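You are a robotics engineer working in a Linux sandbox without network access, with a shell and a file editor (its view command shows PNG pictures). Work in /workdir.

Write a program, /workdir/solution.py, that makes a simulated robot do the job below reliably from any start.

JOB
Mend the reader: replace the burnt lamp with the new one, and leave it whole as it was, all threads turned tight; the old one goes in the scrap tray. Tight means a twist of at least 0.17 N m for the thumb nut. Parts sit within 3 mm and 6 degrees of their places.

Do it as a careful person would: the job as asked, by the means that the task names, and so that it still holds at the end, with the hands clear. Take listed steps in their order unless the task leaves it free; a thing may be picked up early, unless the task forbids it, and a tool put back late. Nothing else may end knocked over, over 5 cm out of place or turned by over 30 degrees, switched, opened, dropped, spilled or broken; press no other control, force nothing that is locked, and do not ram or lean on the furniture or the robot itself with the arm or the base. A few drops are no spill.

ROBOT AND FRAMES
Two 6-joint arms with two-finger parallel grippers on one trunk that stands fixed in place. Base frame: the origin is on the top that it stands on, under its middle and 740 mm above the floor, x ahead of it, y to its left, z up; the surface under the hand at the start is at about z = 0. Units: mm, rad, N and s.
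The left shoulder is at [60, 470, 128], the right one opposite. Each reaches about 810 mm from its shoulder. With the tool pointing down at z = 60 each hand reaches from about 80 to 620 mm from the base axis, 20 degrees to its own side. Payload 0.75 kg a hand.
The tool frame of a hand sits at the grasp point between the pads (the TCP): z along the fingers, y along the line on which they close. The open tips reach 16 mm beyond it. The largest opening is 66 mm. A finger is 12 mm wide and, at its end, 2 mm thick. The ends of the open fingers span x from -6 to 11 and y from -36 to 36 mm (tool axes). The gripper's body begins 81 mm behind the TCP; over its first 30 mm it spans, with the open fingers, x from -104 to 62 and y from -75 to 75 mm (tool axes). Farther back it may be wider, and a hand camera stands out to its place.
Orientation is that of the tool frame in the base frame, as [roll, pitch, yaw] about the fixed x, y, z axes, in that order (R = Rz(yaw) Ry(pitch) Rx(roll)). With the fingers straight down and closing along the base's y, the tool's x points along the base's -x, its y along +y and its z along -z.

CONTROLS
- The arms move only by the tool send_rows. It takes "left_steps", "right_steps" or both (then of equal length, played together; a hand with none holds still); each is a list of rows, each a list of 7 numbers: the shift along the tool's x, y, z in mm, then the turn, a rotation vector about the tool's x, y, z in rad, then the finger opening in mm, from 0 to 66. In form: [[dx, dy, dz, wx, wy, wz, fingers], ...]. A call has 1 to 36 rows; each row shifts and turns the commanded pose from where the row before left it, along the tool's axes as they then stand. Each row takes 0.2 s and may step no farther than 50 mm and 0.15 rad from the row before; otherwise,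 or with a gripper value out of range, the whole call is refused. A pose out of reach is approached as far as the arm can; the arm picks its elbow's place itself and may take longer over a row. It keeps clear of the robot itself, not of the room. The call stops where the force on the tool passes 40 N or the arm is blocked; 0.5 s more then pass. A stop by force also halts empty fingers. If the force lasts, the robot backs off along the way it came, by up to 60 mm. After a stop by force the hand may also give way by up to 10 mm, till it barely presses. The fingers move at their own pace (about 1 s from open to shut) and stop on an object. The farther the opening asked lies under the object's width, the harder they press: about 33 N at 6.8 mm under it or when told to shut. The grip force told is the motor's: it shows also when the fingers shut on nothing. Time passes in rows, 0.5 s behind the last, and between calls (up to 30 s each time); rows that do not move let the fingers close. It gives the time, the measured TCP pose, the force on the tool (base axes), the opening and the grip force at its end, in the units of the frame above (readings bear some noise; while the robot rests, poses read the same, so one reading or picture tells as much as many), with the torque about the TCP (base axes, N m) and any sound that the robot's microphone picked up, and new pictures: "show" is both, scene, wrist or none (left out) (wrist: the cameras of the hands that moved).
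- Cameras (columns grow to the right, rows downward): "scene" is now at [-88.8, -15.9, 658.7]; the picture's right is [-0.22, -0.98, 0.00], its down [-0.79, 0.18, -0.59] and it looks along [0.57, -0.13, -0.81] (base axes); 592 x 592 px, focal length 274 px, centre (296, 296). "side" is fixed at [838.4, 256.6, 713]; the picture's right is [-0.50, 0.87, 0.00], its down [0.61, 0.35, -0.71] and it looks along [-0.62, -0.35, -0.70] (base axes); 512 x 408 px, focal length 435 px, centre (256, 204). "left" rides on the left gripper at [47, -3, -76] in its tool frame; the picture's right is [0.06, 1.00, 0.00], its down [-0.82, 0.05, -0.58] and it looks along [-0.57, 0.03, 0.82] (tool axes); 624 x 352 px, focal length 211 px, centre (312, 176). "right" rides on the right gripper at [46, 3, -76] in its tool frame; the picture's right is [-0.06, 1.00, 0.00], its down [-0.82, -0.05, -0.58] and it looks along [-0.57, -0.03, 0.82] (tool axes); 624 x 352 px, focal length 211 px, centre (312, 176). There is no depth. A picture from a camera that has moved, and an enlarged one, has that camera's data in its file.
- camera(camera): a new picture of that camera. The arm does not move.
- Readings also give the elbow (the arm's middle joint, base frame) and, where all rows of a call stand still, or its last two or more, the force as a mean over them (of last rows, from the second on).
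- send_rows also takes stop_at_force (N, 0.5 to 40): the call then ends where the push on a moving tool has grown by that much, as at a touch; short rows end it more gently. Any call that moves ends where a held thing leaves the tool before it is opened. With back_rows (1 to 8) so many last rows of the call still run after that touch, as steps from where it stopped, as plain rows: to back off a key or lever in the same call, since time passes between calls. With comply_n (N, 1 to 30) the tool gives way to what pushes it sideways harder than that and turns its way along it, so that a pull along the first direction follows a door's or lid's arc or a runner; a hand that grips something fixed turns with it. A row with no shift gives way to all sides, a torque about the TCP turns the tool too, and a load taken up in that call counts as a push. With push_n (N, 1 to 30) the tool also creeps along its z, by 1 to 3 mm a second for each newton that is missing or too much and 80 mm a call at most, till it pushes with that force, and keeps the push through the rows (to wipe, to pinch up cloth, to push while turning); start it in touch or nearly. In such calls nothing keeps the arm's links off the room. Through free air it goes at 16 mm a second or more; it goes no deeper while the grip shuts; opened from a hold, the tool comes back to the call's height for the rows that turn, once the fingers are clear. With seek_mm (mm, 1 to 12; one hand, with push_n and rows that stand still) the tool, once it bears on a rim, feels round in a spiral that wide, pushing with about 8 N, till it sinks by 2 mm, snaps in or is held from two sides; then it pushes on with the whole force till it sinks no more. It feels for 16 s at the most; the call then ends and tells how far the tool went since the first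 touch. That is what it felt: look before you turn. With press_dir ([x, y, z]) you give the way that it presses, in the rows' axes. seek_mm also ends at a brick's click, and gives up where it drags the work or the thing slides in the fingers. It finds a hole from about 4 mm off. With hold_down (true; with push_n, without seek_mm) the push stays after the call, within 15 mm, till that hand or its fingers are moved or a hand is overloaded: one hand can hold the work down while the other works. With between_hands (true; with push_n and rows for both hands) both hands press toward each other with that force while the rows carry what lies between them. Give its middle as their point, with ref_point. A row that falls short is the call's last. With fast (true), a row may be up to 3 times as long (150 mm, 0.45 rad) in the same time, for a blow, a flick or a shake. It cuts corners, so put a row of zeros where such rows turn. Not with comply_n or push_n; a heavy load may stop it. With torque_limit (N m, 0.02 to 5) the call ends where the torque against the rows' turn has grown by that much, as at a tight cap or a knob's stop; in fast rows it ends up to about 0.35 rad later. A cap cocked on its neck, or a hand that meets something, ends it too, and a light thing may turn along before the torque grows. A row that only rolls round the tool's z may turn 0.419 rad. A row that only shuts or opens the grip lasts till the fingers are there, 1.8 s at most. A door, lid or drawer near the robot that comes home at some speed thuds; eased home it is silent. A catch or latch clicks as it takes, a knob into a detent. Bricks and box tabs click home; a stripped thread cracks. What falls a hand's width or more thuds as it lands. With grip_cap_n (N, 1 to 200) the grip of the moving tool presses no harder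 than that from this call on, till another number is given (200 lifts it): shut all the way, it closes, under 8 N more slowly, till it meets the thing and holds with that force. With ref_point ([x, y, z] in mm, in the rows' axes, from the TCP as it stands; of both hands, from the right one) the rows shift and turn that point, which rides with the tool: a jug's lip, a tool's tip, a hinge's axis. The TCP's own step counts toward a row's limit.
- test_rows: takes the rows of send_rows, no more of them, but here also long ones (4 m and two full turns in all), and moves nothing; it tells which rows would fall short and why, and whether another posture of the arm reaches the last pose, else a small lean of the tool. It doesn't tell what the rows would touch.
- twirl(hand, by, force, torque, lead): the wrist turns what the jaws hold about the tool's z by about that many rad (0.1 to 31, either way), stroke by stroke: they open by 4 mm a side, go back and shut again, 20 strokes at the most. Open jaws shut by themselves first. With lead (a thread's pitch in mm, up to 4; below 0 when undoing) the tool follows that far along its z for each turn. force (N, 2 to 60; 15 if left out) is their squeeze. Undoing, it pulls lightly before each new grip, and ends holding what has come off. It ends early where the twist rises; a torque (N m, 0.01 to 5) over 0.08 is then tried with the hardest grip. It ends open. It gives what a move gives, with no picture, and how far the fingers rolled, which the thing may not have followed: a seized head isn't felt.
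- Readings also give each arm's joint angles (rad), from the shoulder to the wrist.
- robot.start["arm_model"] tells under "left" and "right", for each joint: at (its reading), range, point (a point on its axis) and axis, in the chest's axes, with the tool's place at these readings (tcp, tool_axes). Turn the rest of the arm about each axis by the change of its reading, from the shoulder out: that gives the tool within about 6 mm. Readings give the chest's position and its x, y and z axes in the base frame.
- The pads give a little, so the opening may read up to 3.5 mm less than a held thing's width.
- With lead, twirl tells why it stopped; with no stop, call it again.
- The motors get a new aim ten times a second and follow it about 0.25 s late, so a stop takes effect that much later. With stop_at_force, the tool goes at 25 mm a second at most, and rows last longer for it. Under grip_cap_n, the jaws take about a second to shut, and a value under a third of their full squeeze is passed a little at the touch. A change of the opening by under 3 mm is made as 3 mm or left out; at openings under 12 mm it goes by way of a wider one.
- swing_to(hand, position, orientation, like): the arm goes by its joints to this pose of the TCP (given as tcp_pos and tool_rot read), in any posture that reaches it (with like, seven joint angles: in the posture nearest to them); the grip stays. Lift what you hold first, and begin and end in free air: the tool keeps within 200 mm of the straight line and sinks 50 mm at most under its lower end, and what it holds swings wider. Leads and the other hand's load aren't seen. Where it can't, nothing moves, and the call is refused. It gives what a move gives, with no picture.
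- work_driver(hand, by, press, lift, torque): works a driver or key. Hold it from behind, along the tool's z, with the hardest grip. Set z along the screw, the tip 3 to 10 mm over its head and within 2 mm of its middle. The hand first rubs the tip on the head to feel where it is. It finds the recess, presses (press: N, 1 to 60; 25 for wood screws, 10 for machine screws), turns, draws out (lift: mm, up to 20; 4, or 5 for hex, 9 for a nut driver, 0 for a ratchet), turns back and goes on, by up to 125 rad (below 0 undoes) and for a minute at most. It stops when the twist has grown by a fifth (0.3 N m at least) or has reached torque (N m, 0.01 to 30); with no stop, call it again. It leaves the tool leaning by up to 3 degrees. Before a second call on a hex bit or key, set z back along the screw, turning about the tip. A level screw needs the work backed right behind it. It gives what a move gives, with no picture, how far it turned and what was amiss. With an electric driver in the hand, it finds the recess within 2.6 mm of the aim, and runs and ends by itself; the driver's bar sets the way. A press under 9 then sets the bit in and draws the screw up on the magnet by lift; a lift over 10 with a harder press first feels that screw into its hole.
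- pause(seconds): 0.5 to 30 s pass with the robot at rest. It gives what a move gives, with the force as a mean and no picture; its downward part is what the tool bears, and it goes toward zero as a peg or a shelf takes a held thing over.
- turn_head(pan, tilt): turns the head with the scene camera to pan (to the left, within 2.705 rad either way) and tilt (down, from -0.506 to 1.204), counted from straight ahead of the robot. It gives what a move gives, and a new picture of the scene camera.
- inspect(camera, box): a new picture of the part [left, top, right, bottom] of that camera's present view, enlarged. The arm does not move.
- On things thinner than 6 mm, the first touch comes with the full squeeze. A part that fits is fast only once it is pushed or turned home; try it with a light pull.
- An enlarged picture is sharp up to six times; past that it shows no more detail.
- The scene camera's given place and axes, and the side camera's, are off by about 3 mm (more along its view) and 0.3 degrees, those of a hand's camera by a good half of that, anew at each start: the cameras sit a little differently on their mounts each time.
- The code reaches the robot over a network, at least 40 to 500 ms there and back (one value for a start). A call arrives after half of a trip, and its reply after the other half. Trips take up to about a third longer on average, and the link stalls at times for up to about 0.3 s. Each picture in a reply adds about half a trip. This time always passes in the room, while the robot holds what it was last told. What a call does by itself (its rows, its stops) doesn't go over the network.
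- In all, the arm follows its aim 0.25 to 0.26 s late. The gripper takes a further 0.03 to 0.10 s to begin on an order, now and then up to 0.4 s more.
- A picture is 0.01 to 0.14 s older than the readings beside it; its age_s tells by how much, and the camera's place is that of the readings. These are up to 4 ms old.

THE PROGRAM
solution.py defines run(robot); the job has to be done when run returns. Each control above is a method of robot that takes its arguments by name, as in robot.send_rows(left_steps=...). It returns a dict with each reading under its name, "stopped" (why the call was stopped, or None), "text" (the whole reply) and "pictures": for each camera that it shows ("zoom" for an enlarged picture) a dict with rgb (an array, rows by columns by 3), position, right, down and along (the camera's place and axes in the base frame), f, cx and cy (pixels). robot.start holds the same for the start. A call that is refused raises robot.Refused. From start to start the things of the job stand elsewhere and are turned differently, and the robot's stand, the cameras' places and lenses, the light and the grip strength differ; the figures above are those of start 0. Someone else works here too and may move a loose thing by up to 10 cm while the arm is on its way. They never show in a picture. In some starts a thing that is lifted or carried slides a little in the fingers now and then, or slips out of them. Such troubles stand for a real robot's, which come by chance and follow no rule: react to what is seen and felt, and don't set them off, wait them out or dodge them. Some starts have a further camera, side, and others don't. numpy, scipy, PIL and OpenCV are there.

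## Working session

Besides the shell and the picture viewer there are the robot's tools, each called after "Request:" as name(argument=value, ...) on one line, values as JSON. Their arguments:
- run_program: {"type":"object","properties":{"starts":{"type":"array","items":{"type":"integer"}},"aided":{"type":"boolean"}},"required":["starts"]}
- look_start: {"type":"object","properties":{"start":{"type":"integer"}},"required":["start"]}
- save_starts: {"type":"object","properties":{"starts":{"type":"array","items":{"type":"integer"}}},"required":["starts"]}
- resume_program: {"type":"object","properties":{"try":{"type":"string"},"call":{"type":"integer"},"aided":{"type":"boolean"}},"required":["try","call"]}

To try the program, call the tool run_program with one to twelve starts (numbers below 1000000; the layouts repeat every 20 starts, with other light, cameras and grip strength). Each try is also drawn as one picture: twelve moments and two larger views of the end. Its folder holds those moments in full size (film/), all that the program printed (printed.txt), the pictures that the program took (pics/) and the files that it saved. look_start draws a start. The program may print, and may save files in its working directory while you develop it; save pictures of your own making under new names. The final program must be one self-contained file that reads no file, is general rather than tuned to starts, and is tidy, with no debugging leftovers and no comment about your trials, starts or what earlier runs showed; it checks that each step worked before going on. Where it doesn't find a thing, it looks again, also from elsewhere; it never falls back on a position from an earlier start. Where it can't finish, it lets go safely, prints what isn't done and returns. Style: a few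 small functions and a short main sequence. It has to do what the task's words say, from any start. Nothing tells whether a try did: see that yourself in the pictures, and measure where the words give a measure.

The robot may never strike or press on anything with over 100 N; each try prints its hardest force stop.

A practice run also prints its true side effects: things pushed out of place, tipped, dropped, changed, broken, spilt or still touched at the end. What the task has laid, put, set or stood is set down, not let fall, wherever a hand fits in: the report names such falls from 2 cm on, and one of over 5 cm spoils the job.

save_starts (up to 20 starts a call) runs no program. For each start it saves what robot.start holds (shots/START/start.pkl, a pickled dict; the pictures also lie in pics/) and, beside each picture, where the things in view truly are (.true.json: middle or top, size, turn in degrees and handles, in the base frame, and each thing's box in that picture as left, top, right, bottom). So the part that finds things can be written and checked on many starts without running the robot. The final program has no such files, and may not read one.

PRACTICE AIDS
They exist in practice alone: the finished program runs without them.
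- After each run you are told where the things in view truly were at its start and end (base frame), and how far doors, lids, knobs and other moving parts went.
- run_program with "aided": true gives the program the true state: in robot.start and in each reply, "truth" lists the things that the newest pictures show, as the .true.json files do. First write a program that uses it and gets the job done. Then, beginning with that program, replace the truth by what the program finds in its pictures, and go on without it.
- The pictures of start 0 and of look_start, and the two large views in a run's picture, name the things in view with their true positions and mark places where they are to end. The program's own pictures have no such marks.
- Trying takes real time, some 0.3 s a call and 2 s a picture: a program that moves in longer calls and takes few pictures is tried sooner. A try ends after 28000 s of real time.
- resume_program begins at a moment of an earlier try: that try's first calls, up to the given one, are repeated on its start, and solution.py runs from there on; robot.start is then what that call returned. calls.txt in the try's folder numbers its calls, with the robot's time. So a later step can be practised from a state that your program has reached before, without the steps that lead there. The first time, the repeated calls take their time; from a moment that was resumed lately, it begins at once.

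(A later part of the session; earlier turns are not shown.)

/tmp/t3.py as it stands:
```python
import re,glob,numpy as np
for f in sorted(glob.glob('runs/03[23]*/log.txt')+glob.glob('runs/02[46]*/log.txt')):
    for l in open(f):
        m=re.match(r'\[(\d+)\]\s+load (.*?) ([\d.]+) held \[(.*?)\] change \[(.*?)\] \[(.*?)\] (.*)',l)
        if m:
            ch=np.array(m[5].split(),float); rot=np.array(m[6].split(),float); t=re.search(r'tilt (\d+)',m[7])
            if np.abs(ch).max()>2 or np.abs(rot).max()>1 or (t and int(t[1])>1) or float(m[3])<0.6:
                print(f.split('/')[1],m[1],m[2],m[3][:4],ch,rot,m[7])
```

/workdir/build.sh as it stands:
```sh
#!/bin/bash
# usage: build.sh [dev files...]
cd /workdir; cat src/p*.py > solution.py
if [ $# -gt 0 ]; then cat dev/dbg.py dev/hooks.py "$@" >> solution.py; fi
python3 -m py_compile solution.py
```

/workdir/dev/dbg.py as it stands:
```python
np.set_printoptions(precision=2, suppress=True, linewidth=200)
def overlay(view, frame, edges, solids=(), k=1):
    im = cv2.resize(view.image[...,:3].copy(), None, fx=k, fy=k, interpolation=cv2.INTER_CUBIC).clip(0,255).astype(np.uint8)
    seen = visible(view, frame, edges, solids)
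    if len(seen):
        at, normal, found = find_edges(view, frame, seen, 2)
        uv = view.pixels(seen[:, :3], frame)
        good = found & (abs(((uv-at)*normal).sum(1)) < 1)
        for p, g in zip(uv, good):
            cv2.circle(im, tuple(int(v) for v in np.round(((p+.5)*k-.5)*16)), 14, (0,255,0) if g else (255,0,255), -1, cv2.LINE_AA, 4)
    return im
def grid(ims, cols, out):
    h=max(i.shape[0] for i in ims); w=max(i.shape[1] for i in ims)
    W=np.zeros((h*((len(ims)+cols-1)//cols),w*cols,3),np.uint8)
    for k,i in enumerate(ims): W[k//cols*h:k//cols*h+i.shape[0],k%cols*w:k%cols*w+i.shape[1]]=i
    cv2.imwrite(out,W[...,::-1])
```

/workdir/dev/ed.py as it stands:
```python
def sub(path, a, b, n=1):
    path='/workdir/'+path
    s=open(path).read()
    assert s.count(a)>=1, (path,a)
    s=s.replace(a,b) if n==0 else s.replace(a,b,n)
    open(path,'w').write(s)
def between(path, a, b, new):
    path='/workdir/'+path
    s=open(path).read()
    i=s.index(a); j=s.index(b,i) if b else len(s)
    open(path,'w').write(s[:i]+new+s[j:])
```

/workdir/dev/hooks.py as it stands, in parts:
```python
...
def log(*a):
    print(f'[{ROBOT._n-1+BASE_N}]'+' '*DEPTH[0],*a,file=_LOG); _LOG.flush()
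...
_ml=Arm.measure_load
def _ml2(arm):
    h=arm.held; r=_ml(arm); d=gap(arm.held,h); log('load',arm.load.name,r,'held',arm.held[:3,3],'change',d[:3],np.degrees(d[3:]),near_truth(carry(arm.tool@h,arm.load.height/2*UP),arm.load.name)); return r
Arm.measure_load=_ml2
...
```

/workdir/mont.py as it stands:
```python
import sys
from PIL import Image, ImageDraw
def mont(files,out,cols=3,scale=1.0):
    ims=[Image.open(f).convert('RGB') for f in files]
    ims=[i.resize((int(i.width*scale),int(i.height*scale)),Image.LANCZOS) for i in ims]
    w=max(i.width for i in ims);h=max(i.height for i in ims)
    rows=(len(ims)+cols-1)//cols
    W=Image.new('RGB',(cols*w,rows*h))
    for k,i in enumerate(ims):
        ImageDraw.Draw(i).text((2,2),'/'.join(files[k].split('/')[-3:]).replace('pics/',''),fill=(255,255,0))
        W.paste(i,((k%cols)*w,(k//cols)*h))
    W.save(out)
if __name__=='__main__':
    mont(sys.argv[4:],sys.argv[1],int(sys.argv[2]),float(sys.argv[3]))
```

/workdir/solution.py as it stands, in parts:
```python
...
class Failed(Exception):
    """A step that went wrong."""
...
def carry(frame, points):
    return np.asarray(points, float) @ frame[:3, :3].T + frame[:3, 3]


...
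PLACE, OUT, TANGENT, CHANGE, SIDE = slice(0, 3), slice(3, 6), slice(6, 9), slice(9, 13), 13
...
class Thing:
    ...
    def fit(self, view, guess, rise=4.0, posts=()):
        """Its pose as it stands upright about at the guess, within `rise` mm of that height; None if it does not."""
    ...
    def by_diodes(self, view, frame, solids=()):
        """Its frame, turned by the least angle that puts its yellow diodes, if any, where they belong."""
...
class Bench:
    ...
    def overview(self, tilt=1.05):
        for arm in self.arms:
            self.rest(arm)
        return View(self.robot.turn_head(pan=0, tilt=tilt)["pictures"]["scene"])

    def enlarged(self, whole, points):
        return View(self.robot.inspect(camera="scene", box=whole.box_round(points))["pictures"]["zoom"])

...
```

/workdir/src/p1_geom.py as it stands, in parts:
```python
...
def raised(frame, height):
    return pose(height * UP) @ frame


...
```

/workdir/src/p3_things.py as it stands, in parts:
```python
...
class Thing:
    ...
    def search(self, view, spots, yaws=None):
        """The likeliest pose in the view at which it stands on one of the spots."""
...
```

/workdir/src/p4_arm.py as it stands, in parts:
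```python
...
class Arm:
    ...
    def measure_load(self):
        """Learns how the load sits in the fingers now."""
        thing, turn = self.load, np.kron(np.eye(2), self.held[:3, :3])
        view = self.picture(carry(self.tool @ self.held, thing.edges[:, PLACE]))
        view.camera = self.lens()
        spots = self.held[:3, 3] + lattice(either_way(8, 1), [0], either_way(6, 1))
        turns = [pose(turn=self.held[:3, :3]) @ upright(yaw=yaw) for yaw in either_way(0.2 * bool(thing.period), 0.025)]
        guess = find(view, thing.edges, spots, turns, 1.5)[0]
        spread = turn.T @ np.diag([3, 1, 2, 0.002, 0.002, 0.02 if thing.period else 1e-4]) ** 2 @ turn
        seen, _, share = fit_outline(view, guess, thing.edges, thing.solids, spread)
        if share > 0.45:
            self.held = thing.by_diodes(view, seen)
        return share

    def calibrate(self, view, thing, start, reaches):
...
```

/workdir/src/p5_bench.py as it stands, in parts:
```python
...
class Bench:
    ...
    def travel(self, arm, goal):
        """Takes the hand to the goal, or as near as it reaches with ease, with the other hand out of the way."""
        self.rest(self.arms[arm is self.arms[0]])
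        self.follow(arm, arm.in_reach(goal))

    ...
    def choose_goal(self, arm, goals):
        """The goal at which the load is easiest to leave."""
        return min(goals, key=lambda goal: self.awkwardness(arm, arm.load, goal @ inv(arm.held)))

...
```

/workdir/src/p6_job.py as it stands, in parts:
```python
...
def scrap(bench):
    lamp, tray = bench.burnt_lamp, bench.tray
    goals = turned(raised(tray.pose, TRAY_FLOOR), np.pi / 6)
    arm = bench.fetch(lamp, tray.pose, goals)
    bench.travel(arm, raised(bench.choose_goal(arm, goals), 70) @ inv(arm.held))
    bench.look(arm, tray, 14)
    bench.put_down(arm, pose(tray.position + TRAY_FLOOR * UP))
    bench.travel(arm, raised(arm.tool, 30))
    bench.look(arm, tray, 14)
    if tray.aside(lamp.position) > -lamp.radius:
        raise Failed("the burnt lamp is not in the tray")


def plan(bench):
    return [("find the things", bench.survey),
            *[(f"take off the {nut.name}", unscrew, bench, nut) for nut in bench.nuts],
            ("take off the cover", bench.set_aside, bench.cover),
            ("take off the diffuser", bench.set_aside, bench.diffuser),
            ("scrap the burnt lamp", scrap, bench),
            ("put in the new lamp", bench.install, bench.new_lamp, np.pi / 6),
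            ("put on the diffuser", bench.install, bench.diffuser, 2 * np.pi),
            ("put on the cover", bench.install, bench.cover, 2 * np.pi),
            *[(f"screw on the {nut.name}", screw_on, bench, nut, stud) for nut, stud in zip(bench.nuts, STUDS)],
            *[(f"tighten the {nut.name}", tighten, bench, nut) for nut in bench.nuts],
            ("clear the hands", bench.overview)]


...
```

```bash
cd /workdir && cat > /tmp/t6.py <<'EOF'
import re,glob,collections,numpy as np
D=collections.defaultdict(list)
for f in sorted(glob.glob('runs/03[45]*/log.txt')):
    L=open(f).read().split('\n')
    for a,b in zip(L,L[1:]):
        m=re.match(r'\[(\d+)\]\s+fit share (\S+)',a); n=re.search(r'(look|load) ([a-z ]+?) ?\d? [\[\d]',b)
        if m and n: D[n[1]+' '+n[2]].append((float(m[2]),f.split('/')[1][:3]+'_'+f.split('/')[1][9:]+':'+m[1]))
for k,v in D.items(): v.sort(); print(k,len(v),'median',v[len(v)//2][0],v[:5])
EOF
python3 /tmp/t6.py; python3 mont.py /tmp/a.png 2 0.9 runs/035_start42/fit_0494.jpg $(grep -B1 "look scrap" runs/035_start4[235]/log.txt | grep share | sed 's/log.txt-\[\([0-9]*\)\].*/fit_0\1.jpg/' | head -5)
```

```text
look thumb nut 282 median 0.77 [(0.64, '034_44:980'), (0.64, '035_43:935'), (0.64, '035_52:233'), (0.65, '034_32:229'), (0.65, '034_44:234')]
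look cover 143 median 0.92 [(0.86, '035_56:671'), (0.87, '034_43:399'), (0.88, '034_34:420'), (0.88, '034_34:656'), (0.88, '034_43:397')]
look diffuser 138 median 0.9 [(0.68, '035_45:424'), (0.69, '034_40:449'), (0.7, '034_40:647'), (0.7, '035_42:458'), (0.71, '034_22:457')]
look burnt lamp 139 median 0.84 [(0.69, '034_27:520'), (0.69, '034_48:453'), (0.69, '035_47:494'), (0.71, '034_46:542'), (0.72, '034_27:491')]
look scrap tray 46 median 0.97 [(0.57, '034_51:505'), (0.72, '034_33:500'), (0.72, '034_46:560'), (0.78, '034_44:503'), (0.88, '034_40:513')]
look new lamp 87 median 0.91 [(0.72, '035_55:557'), (0.73, '035_49:531'), (0.77, '034_27:552'), (0.77, '035_42:561'), (0.78, '034_22:524')]
load new lamp 24 median 0.65 [(0.4, '035_46:541'), (0.4, '035_52:539'), (0.54, '035_47:582'), (0.56, '034_46:598'), (0.58, '035_54:559')]
load diffuser 23 median 0.91 [(0.71, '035_46:586'), (0.8, '034_40:619'), (0.86, '034_43:574'), (0.86, '034_44:615'), (0.86, '035_53:570')]
load cover 22 median 0.9 [(0.86, '034_48:617'), (0.86, '035_46:627'), (0.86, '035_52:621'), (0.87, '034_22:620'), (0.87, '034_46:680')]
load thumb nut 100 median 0.62 [(0.4, '035_56:969'), (0.47, '035_56:932'), (0.48, '034_32:757'), (0.49, '035_54:954'), (0.5, '035_47:931')]
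```

View /tmp/a.png

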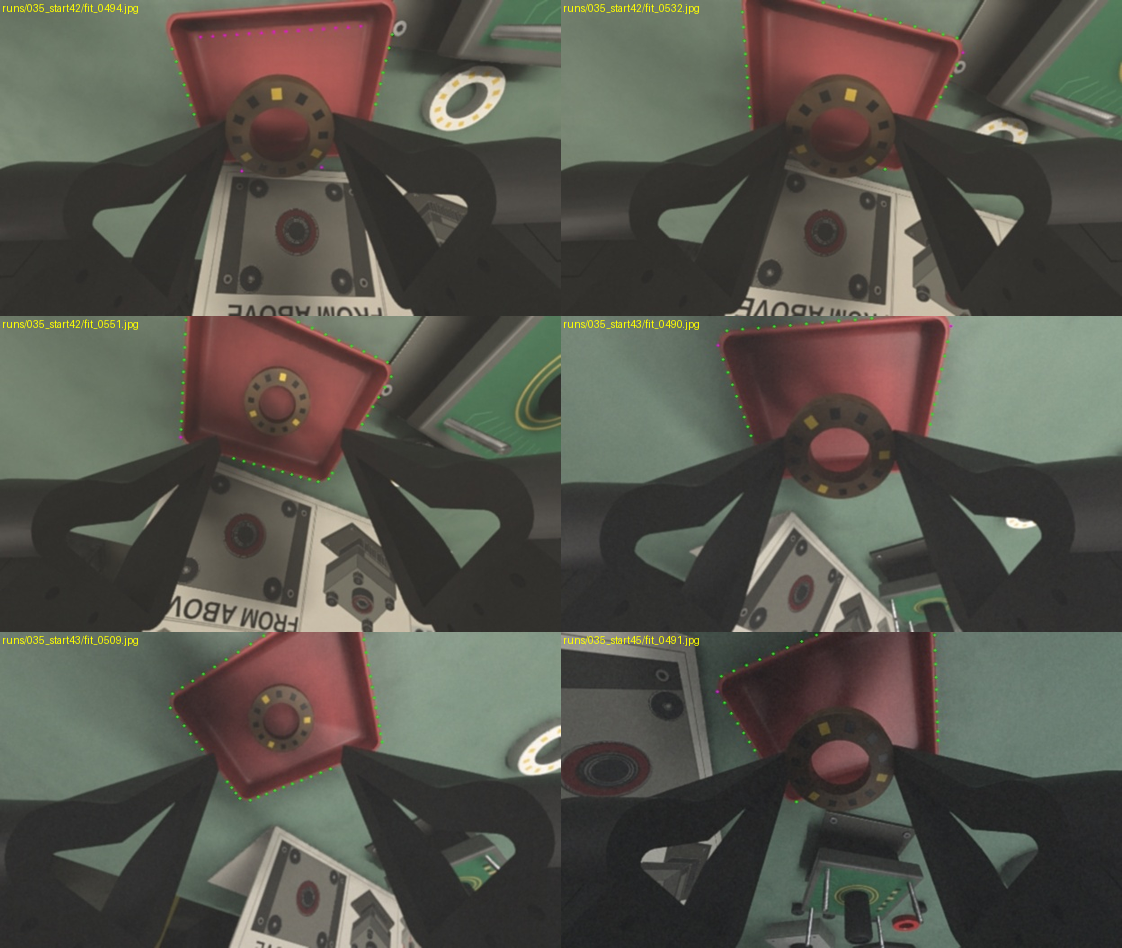

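```bash
cd /workdir && cat > /tmp/e.py <<'EOF'
from ed import sub, between
sub('src/p6_job.py','raised(bench.choose_goal(arm, goals), 70)','raised(bench.choose_goal(arm, goals), 130)')
sub('src/p6_job.py','bench.travel(arm, raised(arm.tool, 30))','bench.travel(arm, raised(arm.tool, 75))')
EOF
PYTHONPATH=dev:$PYTHONPATH python3 /tmp/e.py; sed -i "s|glob.glob('runs/03\[23\]\*/log.txt')+glob.glob('runs/02\[46\]\*/log.txt')|glob.glob('runs/03[45]*/log.txt')|; s/ or float(m\[3\])<0.6//" /tmp/t3.py; python3 /tmp/t3.py | cut -c1-170; cat > /tmp/t7.py <<'EOF'
import re,glob,collections,numpy as np
# how far below/above the goal things came to bear, and where they truly ended against the estimate
D=collections.defaultdict(list)
for f in sorted(glob.glob('runs/03[45]*/log.txt')):
    for sec in open(f).read().split('===== ')[1:]:
        name=re.sub(r'\d','',sec.split('\n')[0]).strip()
        for m in re.finditer(r'\[(\d+)\]\s+t=\S+ lowered (\S+)',sec): D[name].append((float(m[2]),f.split('/')[1][:3]+'_'+f.split('/')[1][9:]+':'+m[1]))
for k,v in D.items(): v.sort(); print(k,len(v),v[:2],v[len(v)//2][0],v[-4:])
EOF
python3 /tmp/t7.py
```

```text
034_start44 891 thumb nut 3 0.52 [-2.03  0.08  3.26] [ 0. -0.  0.] TRUE [378.0, 96.0, 128.0] yaw -130.0 tilt 0 est-true [ 6.  -2.3  1.4]
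034_start46 598 new lamp 0.56 [0.66 1.58 0.54] [0.01 0.   7.67] TRUE [332.0, 50.0, 126.0] yaw 22.0 tilt 0 est-true [-2.1 -1.7  0.2]
035_start43 524 new lamp 0.63 [-1.34 -0.09  0.8 ] [ 0.01  0.01 -7.36] TRUE [281.0, 100.0, 125.0] yaw -83.0 tilt 0 est-true [-2.7 -0.9  0.7]
035_start46 586 diffuser 0.71 [-1.15  0.24  3.67] [ 0.    0.03 -0.  ] TRUE [331.0, 49.0, 123.0] yaw -90.0 tilt 3 est-true [-1.1 -1.6  2. ]
035_start46 663 thumb nut 1 0.62 [-3.97 -0.08  1.06] [-0. -0. -0.] TRUE [284.0, 100.0, 125.0] yaw -122.0 tilt 0 est-true [-0.4 -4.3  0.5]
035_start47 723 thumb nut 1 0.59 [-0.62 -0.2   4.39] [-0. -0. -0.] TRUE [232.0, 97.0, 124.0] yaw -124.0 tilt 2 est-true [-0.8 -2.5  3.8]
035_start53 646 thumb nut 1 0.62 [-2.13  0.1   1.59] [-0. -0. -0.] TRUE [233.0, 149.0, 125.0] yaw -150.0 tilt 1 est-true [-2.3 -7.   0.4]
035_start53 844 thumb nut 3 0.52 [-1.19 -0.15  2.19] [ 0. -0. -0.] TRUE [329.0, 147.0, 127.0] yaw -82.0 tilt 0 est-true [-3.1 -6.2  0.4]
035_start53 950 thumb nut 4 0.54 [-1.94 -0.47  2.65] [-0. -0.  0.] TRUE [233.0, 53.0, 126.0] yaw -137.0 tilt 0 est-true [-3.6 -5.7  0.7]
035_start54 863 thumb nut 3 0.5 [-2.7   0.16  0.96] [-0. -0.  0.] TRUE [328.0, 148.0, 130.0] yaw -127.0 tilt 0 est-true [ 0.7  3.1 -1.9]
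035_start54 954 thumb nut 4 0.48 [-2.13 -0.36  1.72] [-0. -0. -0.] TRUE [234.0, 53.0, 126.0] yaw -142.0 tilt 0 est-true [1.5 2.1 1.2]
035_start56 562 new lamp 0.67 [-2.15 -0.15  0.16] [ 0.01  0.02 -0.18] TRUE [280.0, 50.0, 124.0] yaw 150.0 tilt 0 est-true [ 2.8 -3.9  0.5]
035_start56 810 thumb nut 2 0.53 [ 1.58  0.22 -2.31] [ 0.  0. -0.] TRUE [328.0, 4.0, 119.0] yaw -82.0 tilt 1 est-true [ 3.5 -5.6 -0.3]
take off the thumb nut 96 [(-3.3, '035_54:389'), (-3.2, '034_34:388')] -0.3 [(0.9, '034_34:223'), (1.1, '034_27:419'), (1.1, '035_47:231'), (1.2, '034_32:390')]
take off the cover 23 [(-3.3, '034_34:438'), (-2.7, '035_54:420')] 0.0 [(0.8, '035_52:421'), (1.0, '034_44:424'), (1.5, '034_40:436'), (4.0, '035_46:423')]
take off the diffuser 23 [(-1.1, '035_47:453'), (-1.0, '034_32:444')] 0.2 [(0.7, '034_40:464'), (1.0, '035_45:439'), (1.3, '034_22:475'), (1.4, '034_44:454')]
scrap the burnt lamp 46 [(-2.3, '034_40:526'), (-1.7, '034_48:505')] -0.5 [(2.9, '035_56:506'), (3.9, '034_34:491'), (4.4, '035_54:475'), (4.9, '034_33:510')]
put in the new lamp 29 [(-2.0, '034_34:554'), (-1.4, '034_44:545')] 0.1 [(0.8, '035_42:591'), (1.0, '034_40:555'), (1.0, '035_54:581'), (1.2, '035_47:560')]
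put on the diffuser 23 [(-2.1, '035_46:608'), (-0.6, '034_27:626')] -0.0 [(0.4, '035_56:630'), (0.5, '034_40:642'), (0.6, '035_52:603'), (0.7, '035_54:624')]
put on the cover 22 [(-0.1, '034_33:640'), (-0.1, '034_44:671')] 0.4 [(0.5, '035_56:666'), (0.6, '035_50:666'), (0.7, '034_32:635'), (0.9, '035_54:657')]
screw on the thumb nut 100 [(-3.0, '034_34:970'), (-1.9, '035_53:958')] -0.2 [(3.3, '035_56:805'), (3.4, '034_27:1003'), (3.5, '034_27:794'), (7.1, '034_44:804')]
```

```bash
cd /workdir && cat > /tmp/e.py <<'EOF'
from ed import sub, between
sub('src/p4_arm.py','''            self.held = thing.by_diodes(view, seen)
        return share
''','''            self.held = thing.by_diodes(view, seen)
''')
sub('dev/hooks.py',"h=arm.held; r=_ml(arm); d=","h=arm.held; _ml(arm); r=float(arm.held is not h); d=")
sub('src/p6_job.py','''def plan(bench):''','''def finish(bench):
    reader = bench.reader
    view = bench.enlarged(bench.overview(), carry(reader.pose, reader.edges[:, PLACE]))
    if reader.fit(view, reader.pose, 1) is None:
        raise Failed("the reader does not look whole")


def plan(bench):''')
sub('src/p6_job.py','("clear the hands", bench.overview)','("clear the hands and look the reader over", finish, bench)')
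EOF
PYTHONPATH=dev:$PYTHONPATH python3 /tmp/e.py; ./build.sh && wc solution.py && tail -75 solution.py
```

```text
 1193  6839 56634 solution.py


def tighten(bench, nut):
    arm = reach_nut(bench, nut)
    tight = wrench(arm, nut)
    free_nut(arm, nut, 20)
    if not tight:
        raise Failed(f"the {nut.name} is not tight")


# ---------------------------------------------------------------- the job

def scrap(bench):
    lamp, tray = bench.burnt_lamp, bench.tray
    goals = turned(raised(tray.pose, TRAY_FLOOR), np.pi / 6)
    arm = bench.fetch(lamp, tray.pose, goals)
    bench.travel(arm, raised(bench.choose_goal(arm, goals), 130) @ inv(arm.held))
    bench.look(arm, tray, 14)
    bench.put_down(arm, pose(tray.position + TRAY_FLOOR * UP))
    bench.travel(arm, raised(arm.tool, 75))
    bench.look(arm, tray, 14)
    if tray.aside(lamp.position) > -lamp.radius:
        raise Failed("the burnt lamp is not in the tray")


def finish(bench):
    reader = bench.reader
    view = bench.enlarged(bench.overview(), carry(reader.pose, reader.edges[:, PLACE]))
    if reader.fit(view, reader.pose, 1) is None:
        raise Failed("the reader does not look whole")


def plan(bench):
    return [("find the things", bench.survey),
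            *[(f"take off the {nut.name}", unscrew, bench, nut) for nut in bench.nuts],
            ("take off the cover", bench.set_aside, bench.cover),
            ("take off the diffuser", bench.set_aside, bench.diffuser),
            ("scrap the burnt lamp", scrap, bench),
            ("put in the new lamp", bench.install, bench.new_lamp, np.pi / 6),
            ("put on the diffuser", bench.install, bench.diffuser, 2 * np.pi),
            ("put on the cover", bench.install, bench.cover, 2 * np.pi),
            *[(f"screw on the {nut.name}", screw_on, bench, nut, stud) for nut, stud in zip(bench.nuts, STUDS)],
            *[(f"tighten the {nut.name}", tighten, bench, nut) for nut in bench.nuts],
            ("clear the hands and look the reader over", finish, bench)]


def attempt(bench, action, *args):
    """Does a step, and after a failure sets things right and begins it again. Tells if it worked."""
    for tried in range(5):
        try:
            if tried:
                bench.recover()
            action(*args)
            return True
        except (Failed, bench.robot.Refused) as trouble:
            print(f"Trouble: {trouble}.")
    return False


def give_up(bench):
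    """Sets down what is held and takes the hands away, as far as that can be done."""
    for action in (bench.free_fingers, bench.empty_hands, bench.overview):
        with contextlib.suppress(Failed, bench.robot.Refused):
            action()


def run(robot):
    bench = Bench(robot)
    steps = plan(bench)
    for number, (_, *step) in enumerate(steps):
        if not attempt(bench, *step):
            give_up(bench)
            print("Not done: " + ", ".join(name for name, *_ in steps[number:]) + ".")
            return
    print("The reader is mended.")
```

Request:
run_program(starts=[57,58,59,60,61,62,63,64,65,66,67,68])

```text
start 57: the program ran to its end; ended at 2121 s after 1127 calls; force stops 0; side effects: none; picture: runs/036_start57/film.png
truly, at the start (base frame, mm): new lamp middle [280.0, 246.0, 6.0], turned -154.0 degrees; reader cover middle [330.0, 100.0, 81.0], turned -90.0 degrees; thumb nut middle [283.0, 147.0, 95.0], turned -90.0 degrees; thumb nut middle [377.0, 147.0, 95.0], turned -90.0 degrees; thumb nut middle [283.0, 53.0, 95.0], turned -90.0 degrees; thumb nut middle [377.0, 53.0, 95.0], turned -90.0 degrees; scrap top [360.0, -135.0, 4.0], turned -19.0 degrees; scrap tray middle [360.0, -135.0, 15.0], turned -19.0 degrees; leaflet middle [529.0, 199.0, 133.0], turned -87.0 degrees
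truly, at the end (base frame, mm): new lamp middle [331.0, 99.0, 64.0], turned 150.0 degrees; reader cover middle [331.0, 99.0, 81.0], turned -90.0 degrees; thumb nut middle [283.0, 147.0, 95.0], turned -146.0 degrees; thumb nut middle [377.0, 147.0, 95.0], turned -172.0 degrees; thumb nut middle [283.0, 53.0, 95.0], turned -161.0 degrees; thumb nut middle [377.0, 53.0, 95.0], turned -162.0 degrees; burnt lamp middle [361.0, -134.0, 10.0], turned -120.0 degrees; scrap top [360.0, -135.0, 4.0], turned -19.0 degrees; leaflet middle [529.0, 199.0, 133.0], turned -87.0 degrees; scrap tray middle [360.0, -135.0, 15.0], turned -19.0 degrees
Trouble: the new lamp is not where it was.
The reader is mended.

start 58: the program ran to its end; ended at 2144 s after 1117 calls; force stops 0; side effects: none; picture: runs/036_start58/film.png
truly, at the start (base frame, mm): new lamp middle [65.0, -222.0, 6.0], turned -19.0 degrees; reader cover middle [230.0, 50.0, 81.0], turned -90.0 degrees; thumb nut middle [183.0, 97.0, 95.0], turned -90.0 degrees; thumb nut middle [277.0, 97.0, 95.0], turned -90.0 degrees; thumb nut middle [183.0, 3.0, 95.0], turned -90.0 degrees; thumb nut middle [277.0, 3.0, 95.0], turned -90.0 degrees; scrap top [289.0, -100.0, 4.0], turned 90.0 degrees; leaflet middle [498.0, 64.0, 133.0], turned -93.0 degrees; scrap tray middle [289.0, -100.0, 15.0], turned 90.0 degrees
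truly, at the end (base frame, mm): new lamp middle [230.0, 50.0, 64.0], turned -30.0 degrees; reader cover middle [230.0, 50.0, 81.0], turned -90.0 degrees; thumb nut middle [183.0, 97.0, 95.0], turned -148.0 degrees; thumb nut middle [277.0, 97.0, 95.0], turned -162.0 degrees; thumb nut middle [183.0, 3.0, 95.0], turned -136.0 degrees; thumb nut middle [277.0, 3.0, 95.0], turned 174.0 degrees; burnt lamp middle [291.0, -99.0, 10.0], turned -150.0 degrees; scrap top [289.0, -100.0, 4.0], turned 90.0 degrees; scrap tray middle [289.0, -100.0, 15.0], turned 90.0 degrees; leaflet middle [498.0, 64.0, 133.0], turned -93.0 degrees
Trouble: the cover slipped from the fingers.
Trouble: the thumb nut 1 is not where it was.
The reader is mended.

start 59: the program ran to its end; ended at 2316 s after 1130 calls; force stops 0; side effects: none; picture: runs/036_start59/film.png
truly, at the start (base frame, mm): new lamp middle [268.0, -10.0, 6.0], turned -78.0 degrees; reader cover middle [280.0, 100.0, 81.0], turned -90.0 degrees; thumb nut middle [233.0, 147.0, 95.0], turned -90.0 degrees; thumb nut middle [327.0, 147.0, 95.0], turned -90.0 degrees; thumb nut middle [233.0, 53.0, 95.0], turned -90.0 degrees; thumb nut middle [327.0, 53.0, 95.0], turned -90.0 degrees; scrap top [273.0, -162.0, 4.0], turned 123.0 degrees; scrap tray middle [273.0, -162.0, 15.0], turned 123.0 degrees; leaflet middle [533.0, 130.0, 133.0], turned -86.0 degrees
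truly, at the end (base frame, mm): new lamp middle [280.0, 100.0, 64.0], turned -60.0 degrees; reader cover middle [281.0, 99.0, 81.0], turned -90.0 degrees; thumb nut middle [233.0, 147.0, 95.0], turned -157.0 degrees; thumb nut middle [327.0, 147.0, 95.0], turned -146.0 degrees; thumb nut middle [233.0, 53.0, 95.0], turned -156.0 degrees; thumb nut middle [327.0, 53.0, 95.0], turned 49.0 degrees; burnt lamp middle [273.0, -160.0, 10.0], turned -105.0 degrees; scrap top [273.0, -162.0, 4.0], turned 123.0 degrees; scrap tray middle [273.0, -162.0, 15.0], turned 123.0 degrees; leaflet middle [533.0, 130.0, 133.0], turned -86.0 degrees
The reader is mended.

start 60: the program ran to its end; ended at 2085 s after 1126 calls; force stops 0; side effects: none; picture: runs/036_start60/film.png
truly, at the start (base frame, mm): new lamp middle [137.0, -154.0, 6.0], turned 14.0 degrees; reader cover middle [330.0, 100.0, 81.0], turned -90.0 degrees; thumb nut middle [283.0, 147.0, 95.0], turned -90.0 degrees; thumb nut middle [377.0, 147.0, 95.0], turned -90.0 degrees; thumb nut middle [283.0, 53.0, 95.0], turned -90.0 degrees; thumb nut middle [377.0, 53.0, 95.0], turned -90.0 degrees; scrap top [420.0, -160.0, 4.0], turned -90.0 degrees; scrap tray middle [420.0, -160.0, 15.0], turned -90.0 degrees; leaflet middle [599.0, 60.0, 133.0], turned -92.0 degrees
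truly, at the end (base frame, mm): new lamp middle [330.0, 99.0, 64.0], turned 0.0 degrees; reader cover middle [330.0, 100.0, 81.0], turned -90.0 degrees; thumb nut middle [283.0, 147.0, 95.0], turned -166.0 degrees; thumb nut middle [377.0, 147.0, 95.0], turned 105.0 degrees; thumb nut middle [283.0, 53.0, 95.0], turned -50.0 degrees; thumb nut middle [377.0, 53.0, 95.0], turned 95.0 degrees; burnt lamp middle [419.0, -160.0, 10.0], turned -150.0 degrees; scrap top [420.0, -160.0, 4.0], turned -90.0 degrees; scrap tray middle [420.0, -160.0, 15.0], turned -90.0 degrees
The reader is mended.

start 61: the program ran to its end; ended at 2051 s after 1122 calls; force stops 0; side effects: none; picture: runs/036_start61/film.png
truly, at the start (base frame, mm): new lamp middle [115.0, -112.0, 6.0], turned -85.0 degrees; reader cover middle [280.0, 100.0, 81.0], turned -90.0 degrees; thumb nut middle [233.0, 147.0, 95.0], turned -90.0 degrees; thumb nut middle [327.0, 147.0, 95.0], turned -90.0 degrees; thumb nut middle [233.0, 53.0, 95.0], turned -90.0 degrees; thumb nut middle [327.0, 53.0, 95.0], turned -90.0 degrees; scrap top [370.0, -160.0, 4.0], turned -90.0 degrees; scrap tray middle [370.0, -160.0, 15.0], turned -90.0 degrees; leaflet middle [532.0, 145.0, 133.0], turned -92.0 degrees
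truly, at the end (base frame, mm): new lamp middle [280.0, 101.0, 64.0], turned -90.0 degrees; reader cover middle [280.0, 99.0, 81.0], turned -90.0 degrees; thumb nut middle [233.0, 147.0, 95.0], turned -161.0 degrees; thumb nut middle [327.0, 147.0, 95.0], turned -159.0 degrees; thumb nut middle [233.0, 53.0, 95.0], turned -150.0 degrees; thumb nut middle [327.0, 53.0, 95.0], turned -155.0 degrees; burnt lamp middle [370.0, -160.0, 10.0], turned -105.0 degrees; scrap top [370.0, -160.0, 4.0], turned -90.0 degrees; scrap tray middle [370.0, -160.0, 15.0], turned -90.0 degrees; leaflet middle [532.0, 145.0, 133.0], turned -92.0 degrees
The reader is mended.

start 62: the program ran to its end; ended at 1054 s after 527 calls; force stops 0; side effects: none; picture: runs/036_start62/film.png
truly, at the start (base frame, mm): new lamp middle [373.0, 7.0, 6.0], turned 53.0 degrees; reader cover middle [280.0, 0.0, 81.0], turned -90.0 degrees; thumb nut middle [233.0, 47.0, 95.0], turned -90.0 degrees; thumb nut middle [327.0, 47.0, 95.0], turned -90.0 degrees; thumb nut middle [233.0, -47.0, 95.0], turned -90.0 degrees; thumb nut middle [327.0, -47.0, 95.0], turned -90.0 degrees; scrap top [378.0, -149.0, 4.0], turned 98.0 degrees; scrap tray middle [378.0, -149.0, 15.0], turned 98.0 degrees; leaflet middle [559.0, 0.0, 133.0], turned -90.0 degrees
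truly, at the end (base frame, mm): new lamp middle [373.0, 7.0, 6.0], turned 53.0 degrees; diffuser ring middle [280.0, 0.0, 76.0], turned -90.0 degrees; reader cover middle [94.0, -235.0, 23.0], turned -76.0 degrees; thumb nut middle [274.0, 173.0, 8.0], turned 95.0 degrees; thumb nut middle [335.0, 170.0, 8.0], turned 79.0 degrees; thumb nut middle [213.0, -177.0, 8.0], turned 54.0 degrees; thumb nut middle [275.0, -176.0, 8.0], turned 45.0 degrees; burnt lamp middle [280.0, 0.0, 64.0], turned -90.0 degrees; scrap top [378.0, -149.0, 4.0], turned 98.0 degrees; scrap tray middle [378.0, -149.0, 15.0], turned 98.0 degrees
Trouble: the diffuser is not where it was.
Trouble: the diffuser is not where it was.
Trouble: the diffuser is not where it was.
Trouble: the diffuser is not where it was.
Trouble: the diffuser is not where it was.
Not done: take off the diffuser, scrap the burnt lamp, put in the new lamp, put on the diffuser, put on the cover, screw on the thumb nut 1, screw on the thumb nut 2, screw on the thumb nut 3, screw on the thumb nut 4, tighten the thumb nut 1, tighten the thumb nut 2, tighten the thumb nut 3, tighten the thumb nut 4, clear the hands and look the reader over.

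start 63: the program ran to its end; ended at 2296 s after 1142 calls; force stops 0; side effects: none; picture: runs/036_start63/film.png
truly, at the start (base frame, mm): new lamp middle [130.0, 16.0, 6.0], turned -138.0 degrees; reader cover middle [280.0, 100.0, 81.0], turned -90.0 degrees; thumb nut middle [233.0, 147.0, 95.0], turned -90.0 degrees; thumb nut middle [327.0, 147.0, 95.0], turned -90.0 degrees; thumb nut middle [233.0, 53.0, 95.0], turned -90.0 degrees; thumb nut middle [327.0, 53.0, 95.0], turned -90.0 degrees; scrap top [280.0, -198.0, 4.0], turned 157.0 degrees; leaflet middle [483.0, 101.0, 133.0], turned -89.0 degrees; scrap tray middle [280.0, -198.0, 15.0], turned 157.0 degrees
truly, at the end (base frame, mm): new lamp middle [280.0, 100.0, 64.0], turned -120.0 degrees; reader cover middle [280.0, 99.0, 81.0], turned -90.0 degrees; thumb nut middle [233.0, 147.0, 95.0], turned -167.0 degrees; thumb nut middle [327.0, 147.0, 95.0], turned -145.0 degrees; thumb nut middle [233.0, 53.0, 95.0], turned -165.0 degrees; thumb nut middle [327.0, 53.0, 95.0], turned -163.0 degrees; burnt lamp middle [281.0, -196.0, 10.0], turned -120.0 degrees; scrap top [280.0, -198.0, 4.0], turned 157.0 degrees; scrap tray middle [280.0, -198.0, 15.0], turned 157.0 degrees; leaflet middle [483.0, 101.0, 133.0], turned -89.0 degrees
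Trouble: the new lamp is not where it was.
The reader is mended.

start 64: the program ran to its end; ended at 2160 s after 1181 calls; force stops 0; side effects: none; picture: runs/036_start64/film.png
truly, at the start (base frame, mm): new lamp middle [231.0, -73.0, 6.0], turned 88.0 degrees; reader cover middle [330.0, 50.0, 81.0], turned -90.0 degrees; thumb nut middle [283.0, 97.0, 95.0], turned -90.0 degrees; thumb nut middle [377.0, 97.0, 95.0], turned -90.0 degrees; thumb nut middle [283.0, 3.0, 95.0], turned -90.0 degrees; thumb nut middle [377.0, 3.0, 95.0], turned -90.0 degrees; scrap top [413.0, -128.0, 4.0], turned 172.0 degrees; scrap tray middle [413.0, -128.0, 15.0], turned 172.0 degrees; leaflet middle [608.0, 32.0, 133.0], turned -88.0 degrees
truly, at the end (base frame, mm): new lamp middle [331.0, 50.0, 64.0], turned 180.0 degrees; reader cover middle [330.0, 50.0, 81.0], turned -90.0 degrees; thumb nut middle [283.0, 97.0, 95.0], turned -5.0 degrees; thumb nut middle [377.0, 97.0, 95.0], turned -149.0 degrees; thumb nut middle [283.0, 3.0, 95.0], turned -153.0 degrees; thumb nut middle [377.0, 3.0, 95.0], turned -176.0 degrees; burnt lamp middle [413.0, -127.0, 10.0], turned -104.0 degrees; scrap top [413.0, -128.0, 4.0], turned 172.0 degrees; scrap tray middle [413.0, -128.0, 15.0], turned 172.0 degrees
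Trouble: the new lamp is not where it was.
The reader is mended.

start 65: the program ran to its end; ended at 1997 s after 1100 calls; force stops 0; side effects: none; picture: runs/036_start65/film.png
truly, at the start (base frame, mm): new lamp middle [152.0, -84.0, 6.0], turned 115.0 degrees; reader cover middle [280.0, 50.0, 81.0], turned -90.0 degrees; thumb nut middle [233.0, 97.0, 95.0], turned -90.0 degrees; thumb nut middle [327.0, 97.0, 95.0], turned -90.0 degrees; thumb nut middle [233.0, 3.0, 95.0], turned -90.0 degrees; thumb nut middle [327.0, 3.0, 95.0], turned -90.0 degrees; scrap top [352.0, -135.0, 4.0], turned 33.0 degrees; scrap tray middle [352.0, -135.0, 15.0], turned 33.0 degrees; leaflet middle [559.0, 50.0, 133.0], turned -90.0 degrees
truly, at the end (base frame, mm): new lamp middle [280.0, 49.0, 64.0], turned 120.0 degrees; reader cover middle [280.0, 49.0, 81.0], turned -90.0 degrees; thumb nut middle [233.0, 97.0, 95.0], turned -152.0 degrees; thumb nut middle [327.0, 97.0, 95.0], turned -150.0 degrees; thumb nut middle [233.0, 3.0, 95.0], turned -167.0 degrees; thumb nut middle [327.0, 3.0, 95.0], turned -159.0 degrees; burnt lamp middle [352.0, -134.0, 10.0], turned -45.0 degrees; scrap top [352.0, -135.0, 4.0], turned 33.0 degrees; scrap tray middle [352.0, -135.0, 15.0], turned 33.0 degrees
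The reader is mended.

start 66: the program ran to its end; ended at 2392 s after 1234 calls; force stops 0; side effects: none; picture: runs/036_start66/film.png
truly, at the start (base frame, mm): new lamp middle [164.0, -62.0, 6.0], turned 50.0 degrees; reader cover middle [330.0, 50.0, 81.0], turned -90.0 degrees; thumb nut middle [283.0, 97.0, 95.0], turned -90.0 degrees; thumb nut middle [377.0, 97.0, 95.0], turned -90.0 degrees; thumb nut middle [283.0, 3.0, 95.0], turned -90.0 degrees; thumb nut middle [377.0, 3.0, 95.0], turned -90.0 degrees; scrap top [416.0, -154.0, 4.0], turned 124.0 degrees; scrap tray middle [416.0, -154.0, 15.0], turned 124.0 degrees; leaflet middle [609.0, 50.0, 133.0], turned -90.0 degrees
truly, at the end (base frame, mm): new lamp middle [331.0, 50.0, 64.0], turned 30.0 degrees; reader cover middle [330.0, 49.0, 81.0], turned -90.0 degrees; thumb nut middle [283.0, 97.0, 95.0], turned -172.0 degrees; thumb nut middle [377.0, 97.0, 95.0], turned -146.0 degrees; thumb nut middle [283.0, 3.0, 95.0], turned -123.0 degrees; thumb nut middle [377.0, 3.0, 95.0], turned 179.0 degrees; burnt lamp middle [416.0, -154.0, 10.0], turned -105.0 degrees; scrap top [416.0, -154.0, 4.0], turned 124.0 degrees; scrap tray middle [416.0, -154.0, 15.0], turned 124.0 degrees
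Trouble: the new lamp does not sit in its place.
Trouble: the thumb nut 3 is not where it was.
The reader is mended.

start 67: the program ran to its end; ended at 2325 s after 1221 calls; force stops 0; side effects: none; picture: runs/036_start67/film.png
truly, at the start (base frame, mm): new lamp middle [128.0, 37.0, 6.0], turned 54.0 degrees; reader cover middle [280.0, 50.0, 81.0], turned -90.0 degrees; thumb nut middle [233.0, 97.0, 95.0], turned -90.0 degrees; thumb nut middle [327.0, 97.0, 95.0], turned -90.0 degrees; thumb nut middle [233.0, 3.0, 95.0], turned -90.0 degrees; thumb nut middle [327.0, 3.0, 95.0], turned -90.0 degrees; scrap top [194.0, -151.0, 4.0], turned 71.0 degrees; scrap tray middle [194.0, -151.0, 15.0], turned 71.0 degrees; leaflet middle [539.0, 2.0, 133.0], turned -88.0 degrees
truly, at the end (base frame, mm): new lamp middle [280.0, 50.0, 64.0], turned 90.0 degrees; reader cover middle [279.0, 51.0, 81.0], turned -90.0 degrees; thumb nut middle [233.0, 97.0, 95.0], turned -148.0 degrees; thumb nut middle [327.0, 97.0, 95.0], turned -167.0 degrees; thumb nut middle [233.0, 3.0, 95.0], turned -167.0 degrees; thumb nut middle [327.0, 3.0, 95.0], turned -143.0 degrees; burnt lamp middle [195.0, -149.0, 10.0], turned -90.0 degrees; scrap top [194.0, -151.0, 4.0], turned 71.0 degrees; scrap tray middle [194.0, -151.0, 15.0], turned 71.0 degrees
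Trouble: the burnt lamp is not where it was.
The reader is mended.

start 68: the program ran to its end; ended at 2053 s after 1111 calls; force stops 0; side effects: none; picture: runs/036_start68/film.png
truly, at the start (base frame, mm): new lamp middle [97.0, 23.0, 6.0], turned 145.0 degrees; reader cover middle [280.0, 100.0, 81.0], turned -90.0 degrees; thumb nut middle [233.0, 147.0, 95.0], turned -90.0 degrees; thumb nut middle [327.0, 147.0, 95.0], turned -90.0 degrees; thumb nut middle [233.0, 53.0, 95.0], turned -90.0 degrees; thumb nut middle [327.0, 53.0, 95.0], turned -90.0 degrees; scrap top [370.0, -160.0, 4.0], turned -90.0 degrees; leaflet middle [556.0, 167.0, 133.0], turned -88.0 degrees; scrap tray middle [370.0, -160.0, 15.0], turned -90.0 degrees
truly, at the end (base frame, mm): new lamp middle [280.0, 99.0, 64.0], turned 60.0 degrees; reader cover middle [280.0, 99.0, 81.0], turned -90.0 degrees; thumb nut middle [233.0, 147.0, 95.0], turned -164.0 degrees; thumb nut middle [327.0, 147.0, 95.0], turned -144.0 degrees; thumb nut middle [233.0, 53.0, 95.0], turned -168.0 degrees; thumb nut middle [327.0, 53.0, 95.0], turned -160.0 degrees; burnt lamp middle [369.0, -159.0, 10.0], turned -119.0 degrees; scrap top [370.0, -160.0, 4.0], turned -90.0 degrees; scrap tray middle [370.0, -160.0, 15.0], turned -90.0 degrees; leaflet middle [556.0, 167.0, 133.0], turned -88.0 degrees
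Trouble: the diffuser is not where it was.
The reader is mended.
```

```bash
cd /workdir && cp solution.py best_036.py; ls runs/036_start62/pics | grep png | tail -24 | tr '\n' ' '; python3 mont.py /tmp/a.png 3 0.72 $(ls runs/036_start62/pics/*zoom.png | tail -18 | head -6)
```

```text
492_zoom.png 497_zoom.png 500_zoom.png 507_scene.png 508_zoom.png 509_zoom.png 513_zoom.png 517_zoom.png 524_scene.png 525_zoom.png 526_zoom.png 530_zoom.png 533_zoom.png 540_scene.png 541_zoom.png 542_zoom.png 546_zoom.png 551_zoom.png 558_scene.png 559_zoom.png 560_zoom.png 564_zoom.png 571_zoom.png 578_scene.png 
```

View /tmp/a.png

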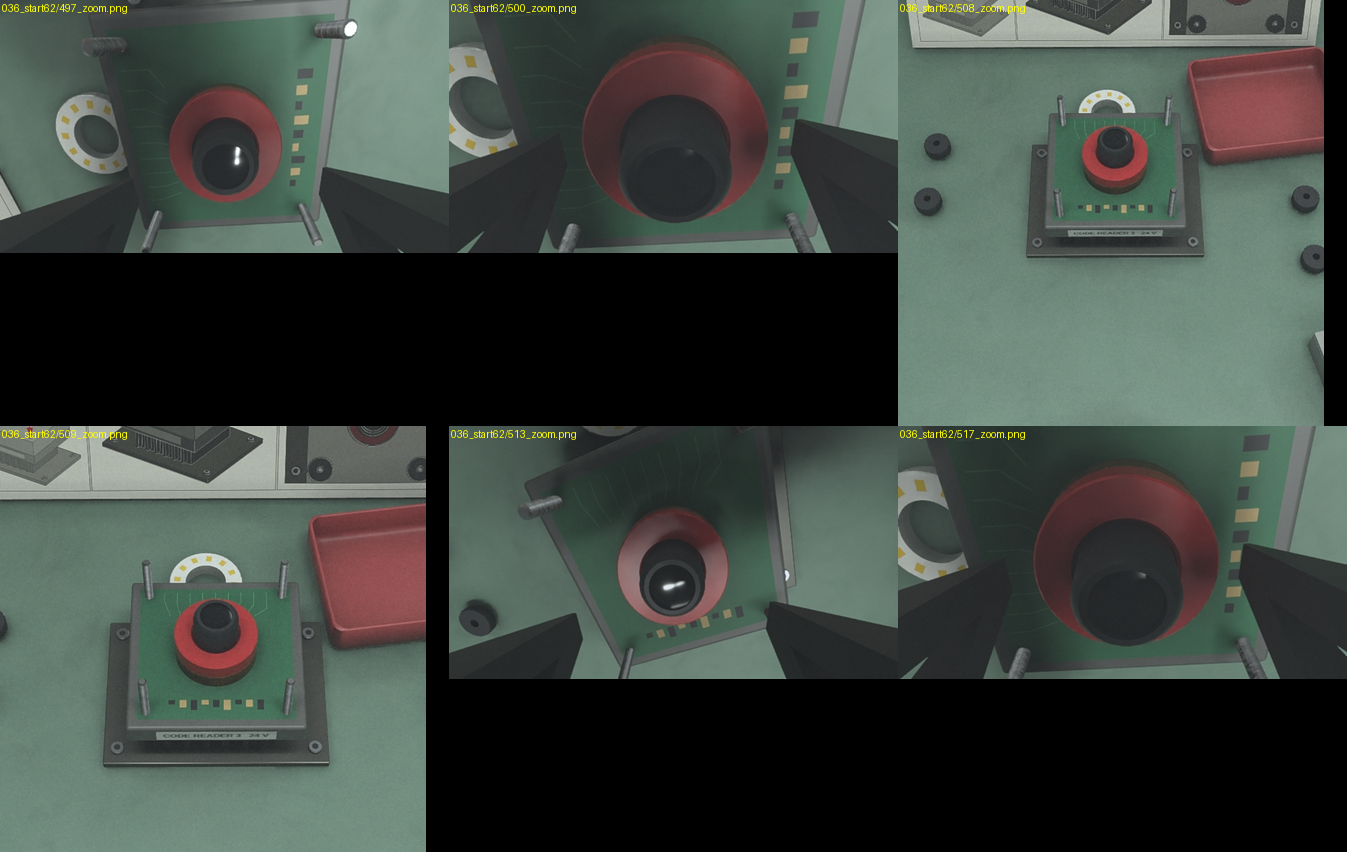

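```bash
cd /workdir && python3 mont.py /tmp/a.png 3 0.72 runs/035_start45/fit_0424.jpg runs/034_start40/fit_0449.jpg runs/035_start42/fit_0458.jpg runs/034_start40/fit_0647.jpg runs/034_start27/fit_0520.jpg runs/034_start48/fit_0453.jpg runs/035_start55/fit_0557.jpg runs/035_start46/fit_0541.jpg runs/035_start52/fit_0539.jpg; echo 'def run(robot): play(robot,None,0,7)' > dev/r7.py; ./build.sh dev/r7.py
```

```text
(no output)
```

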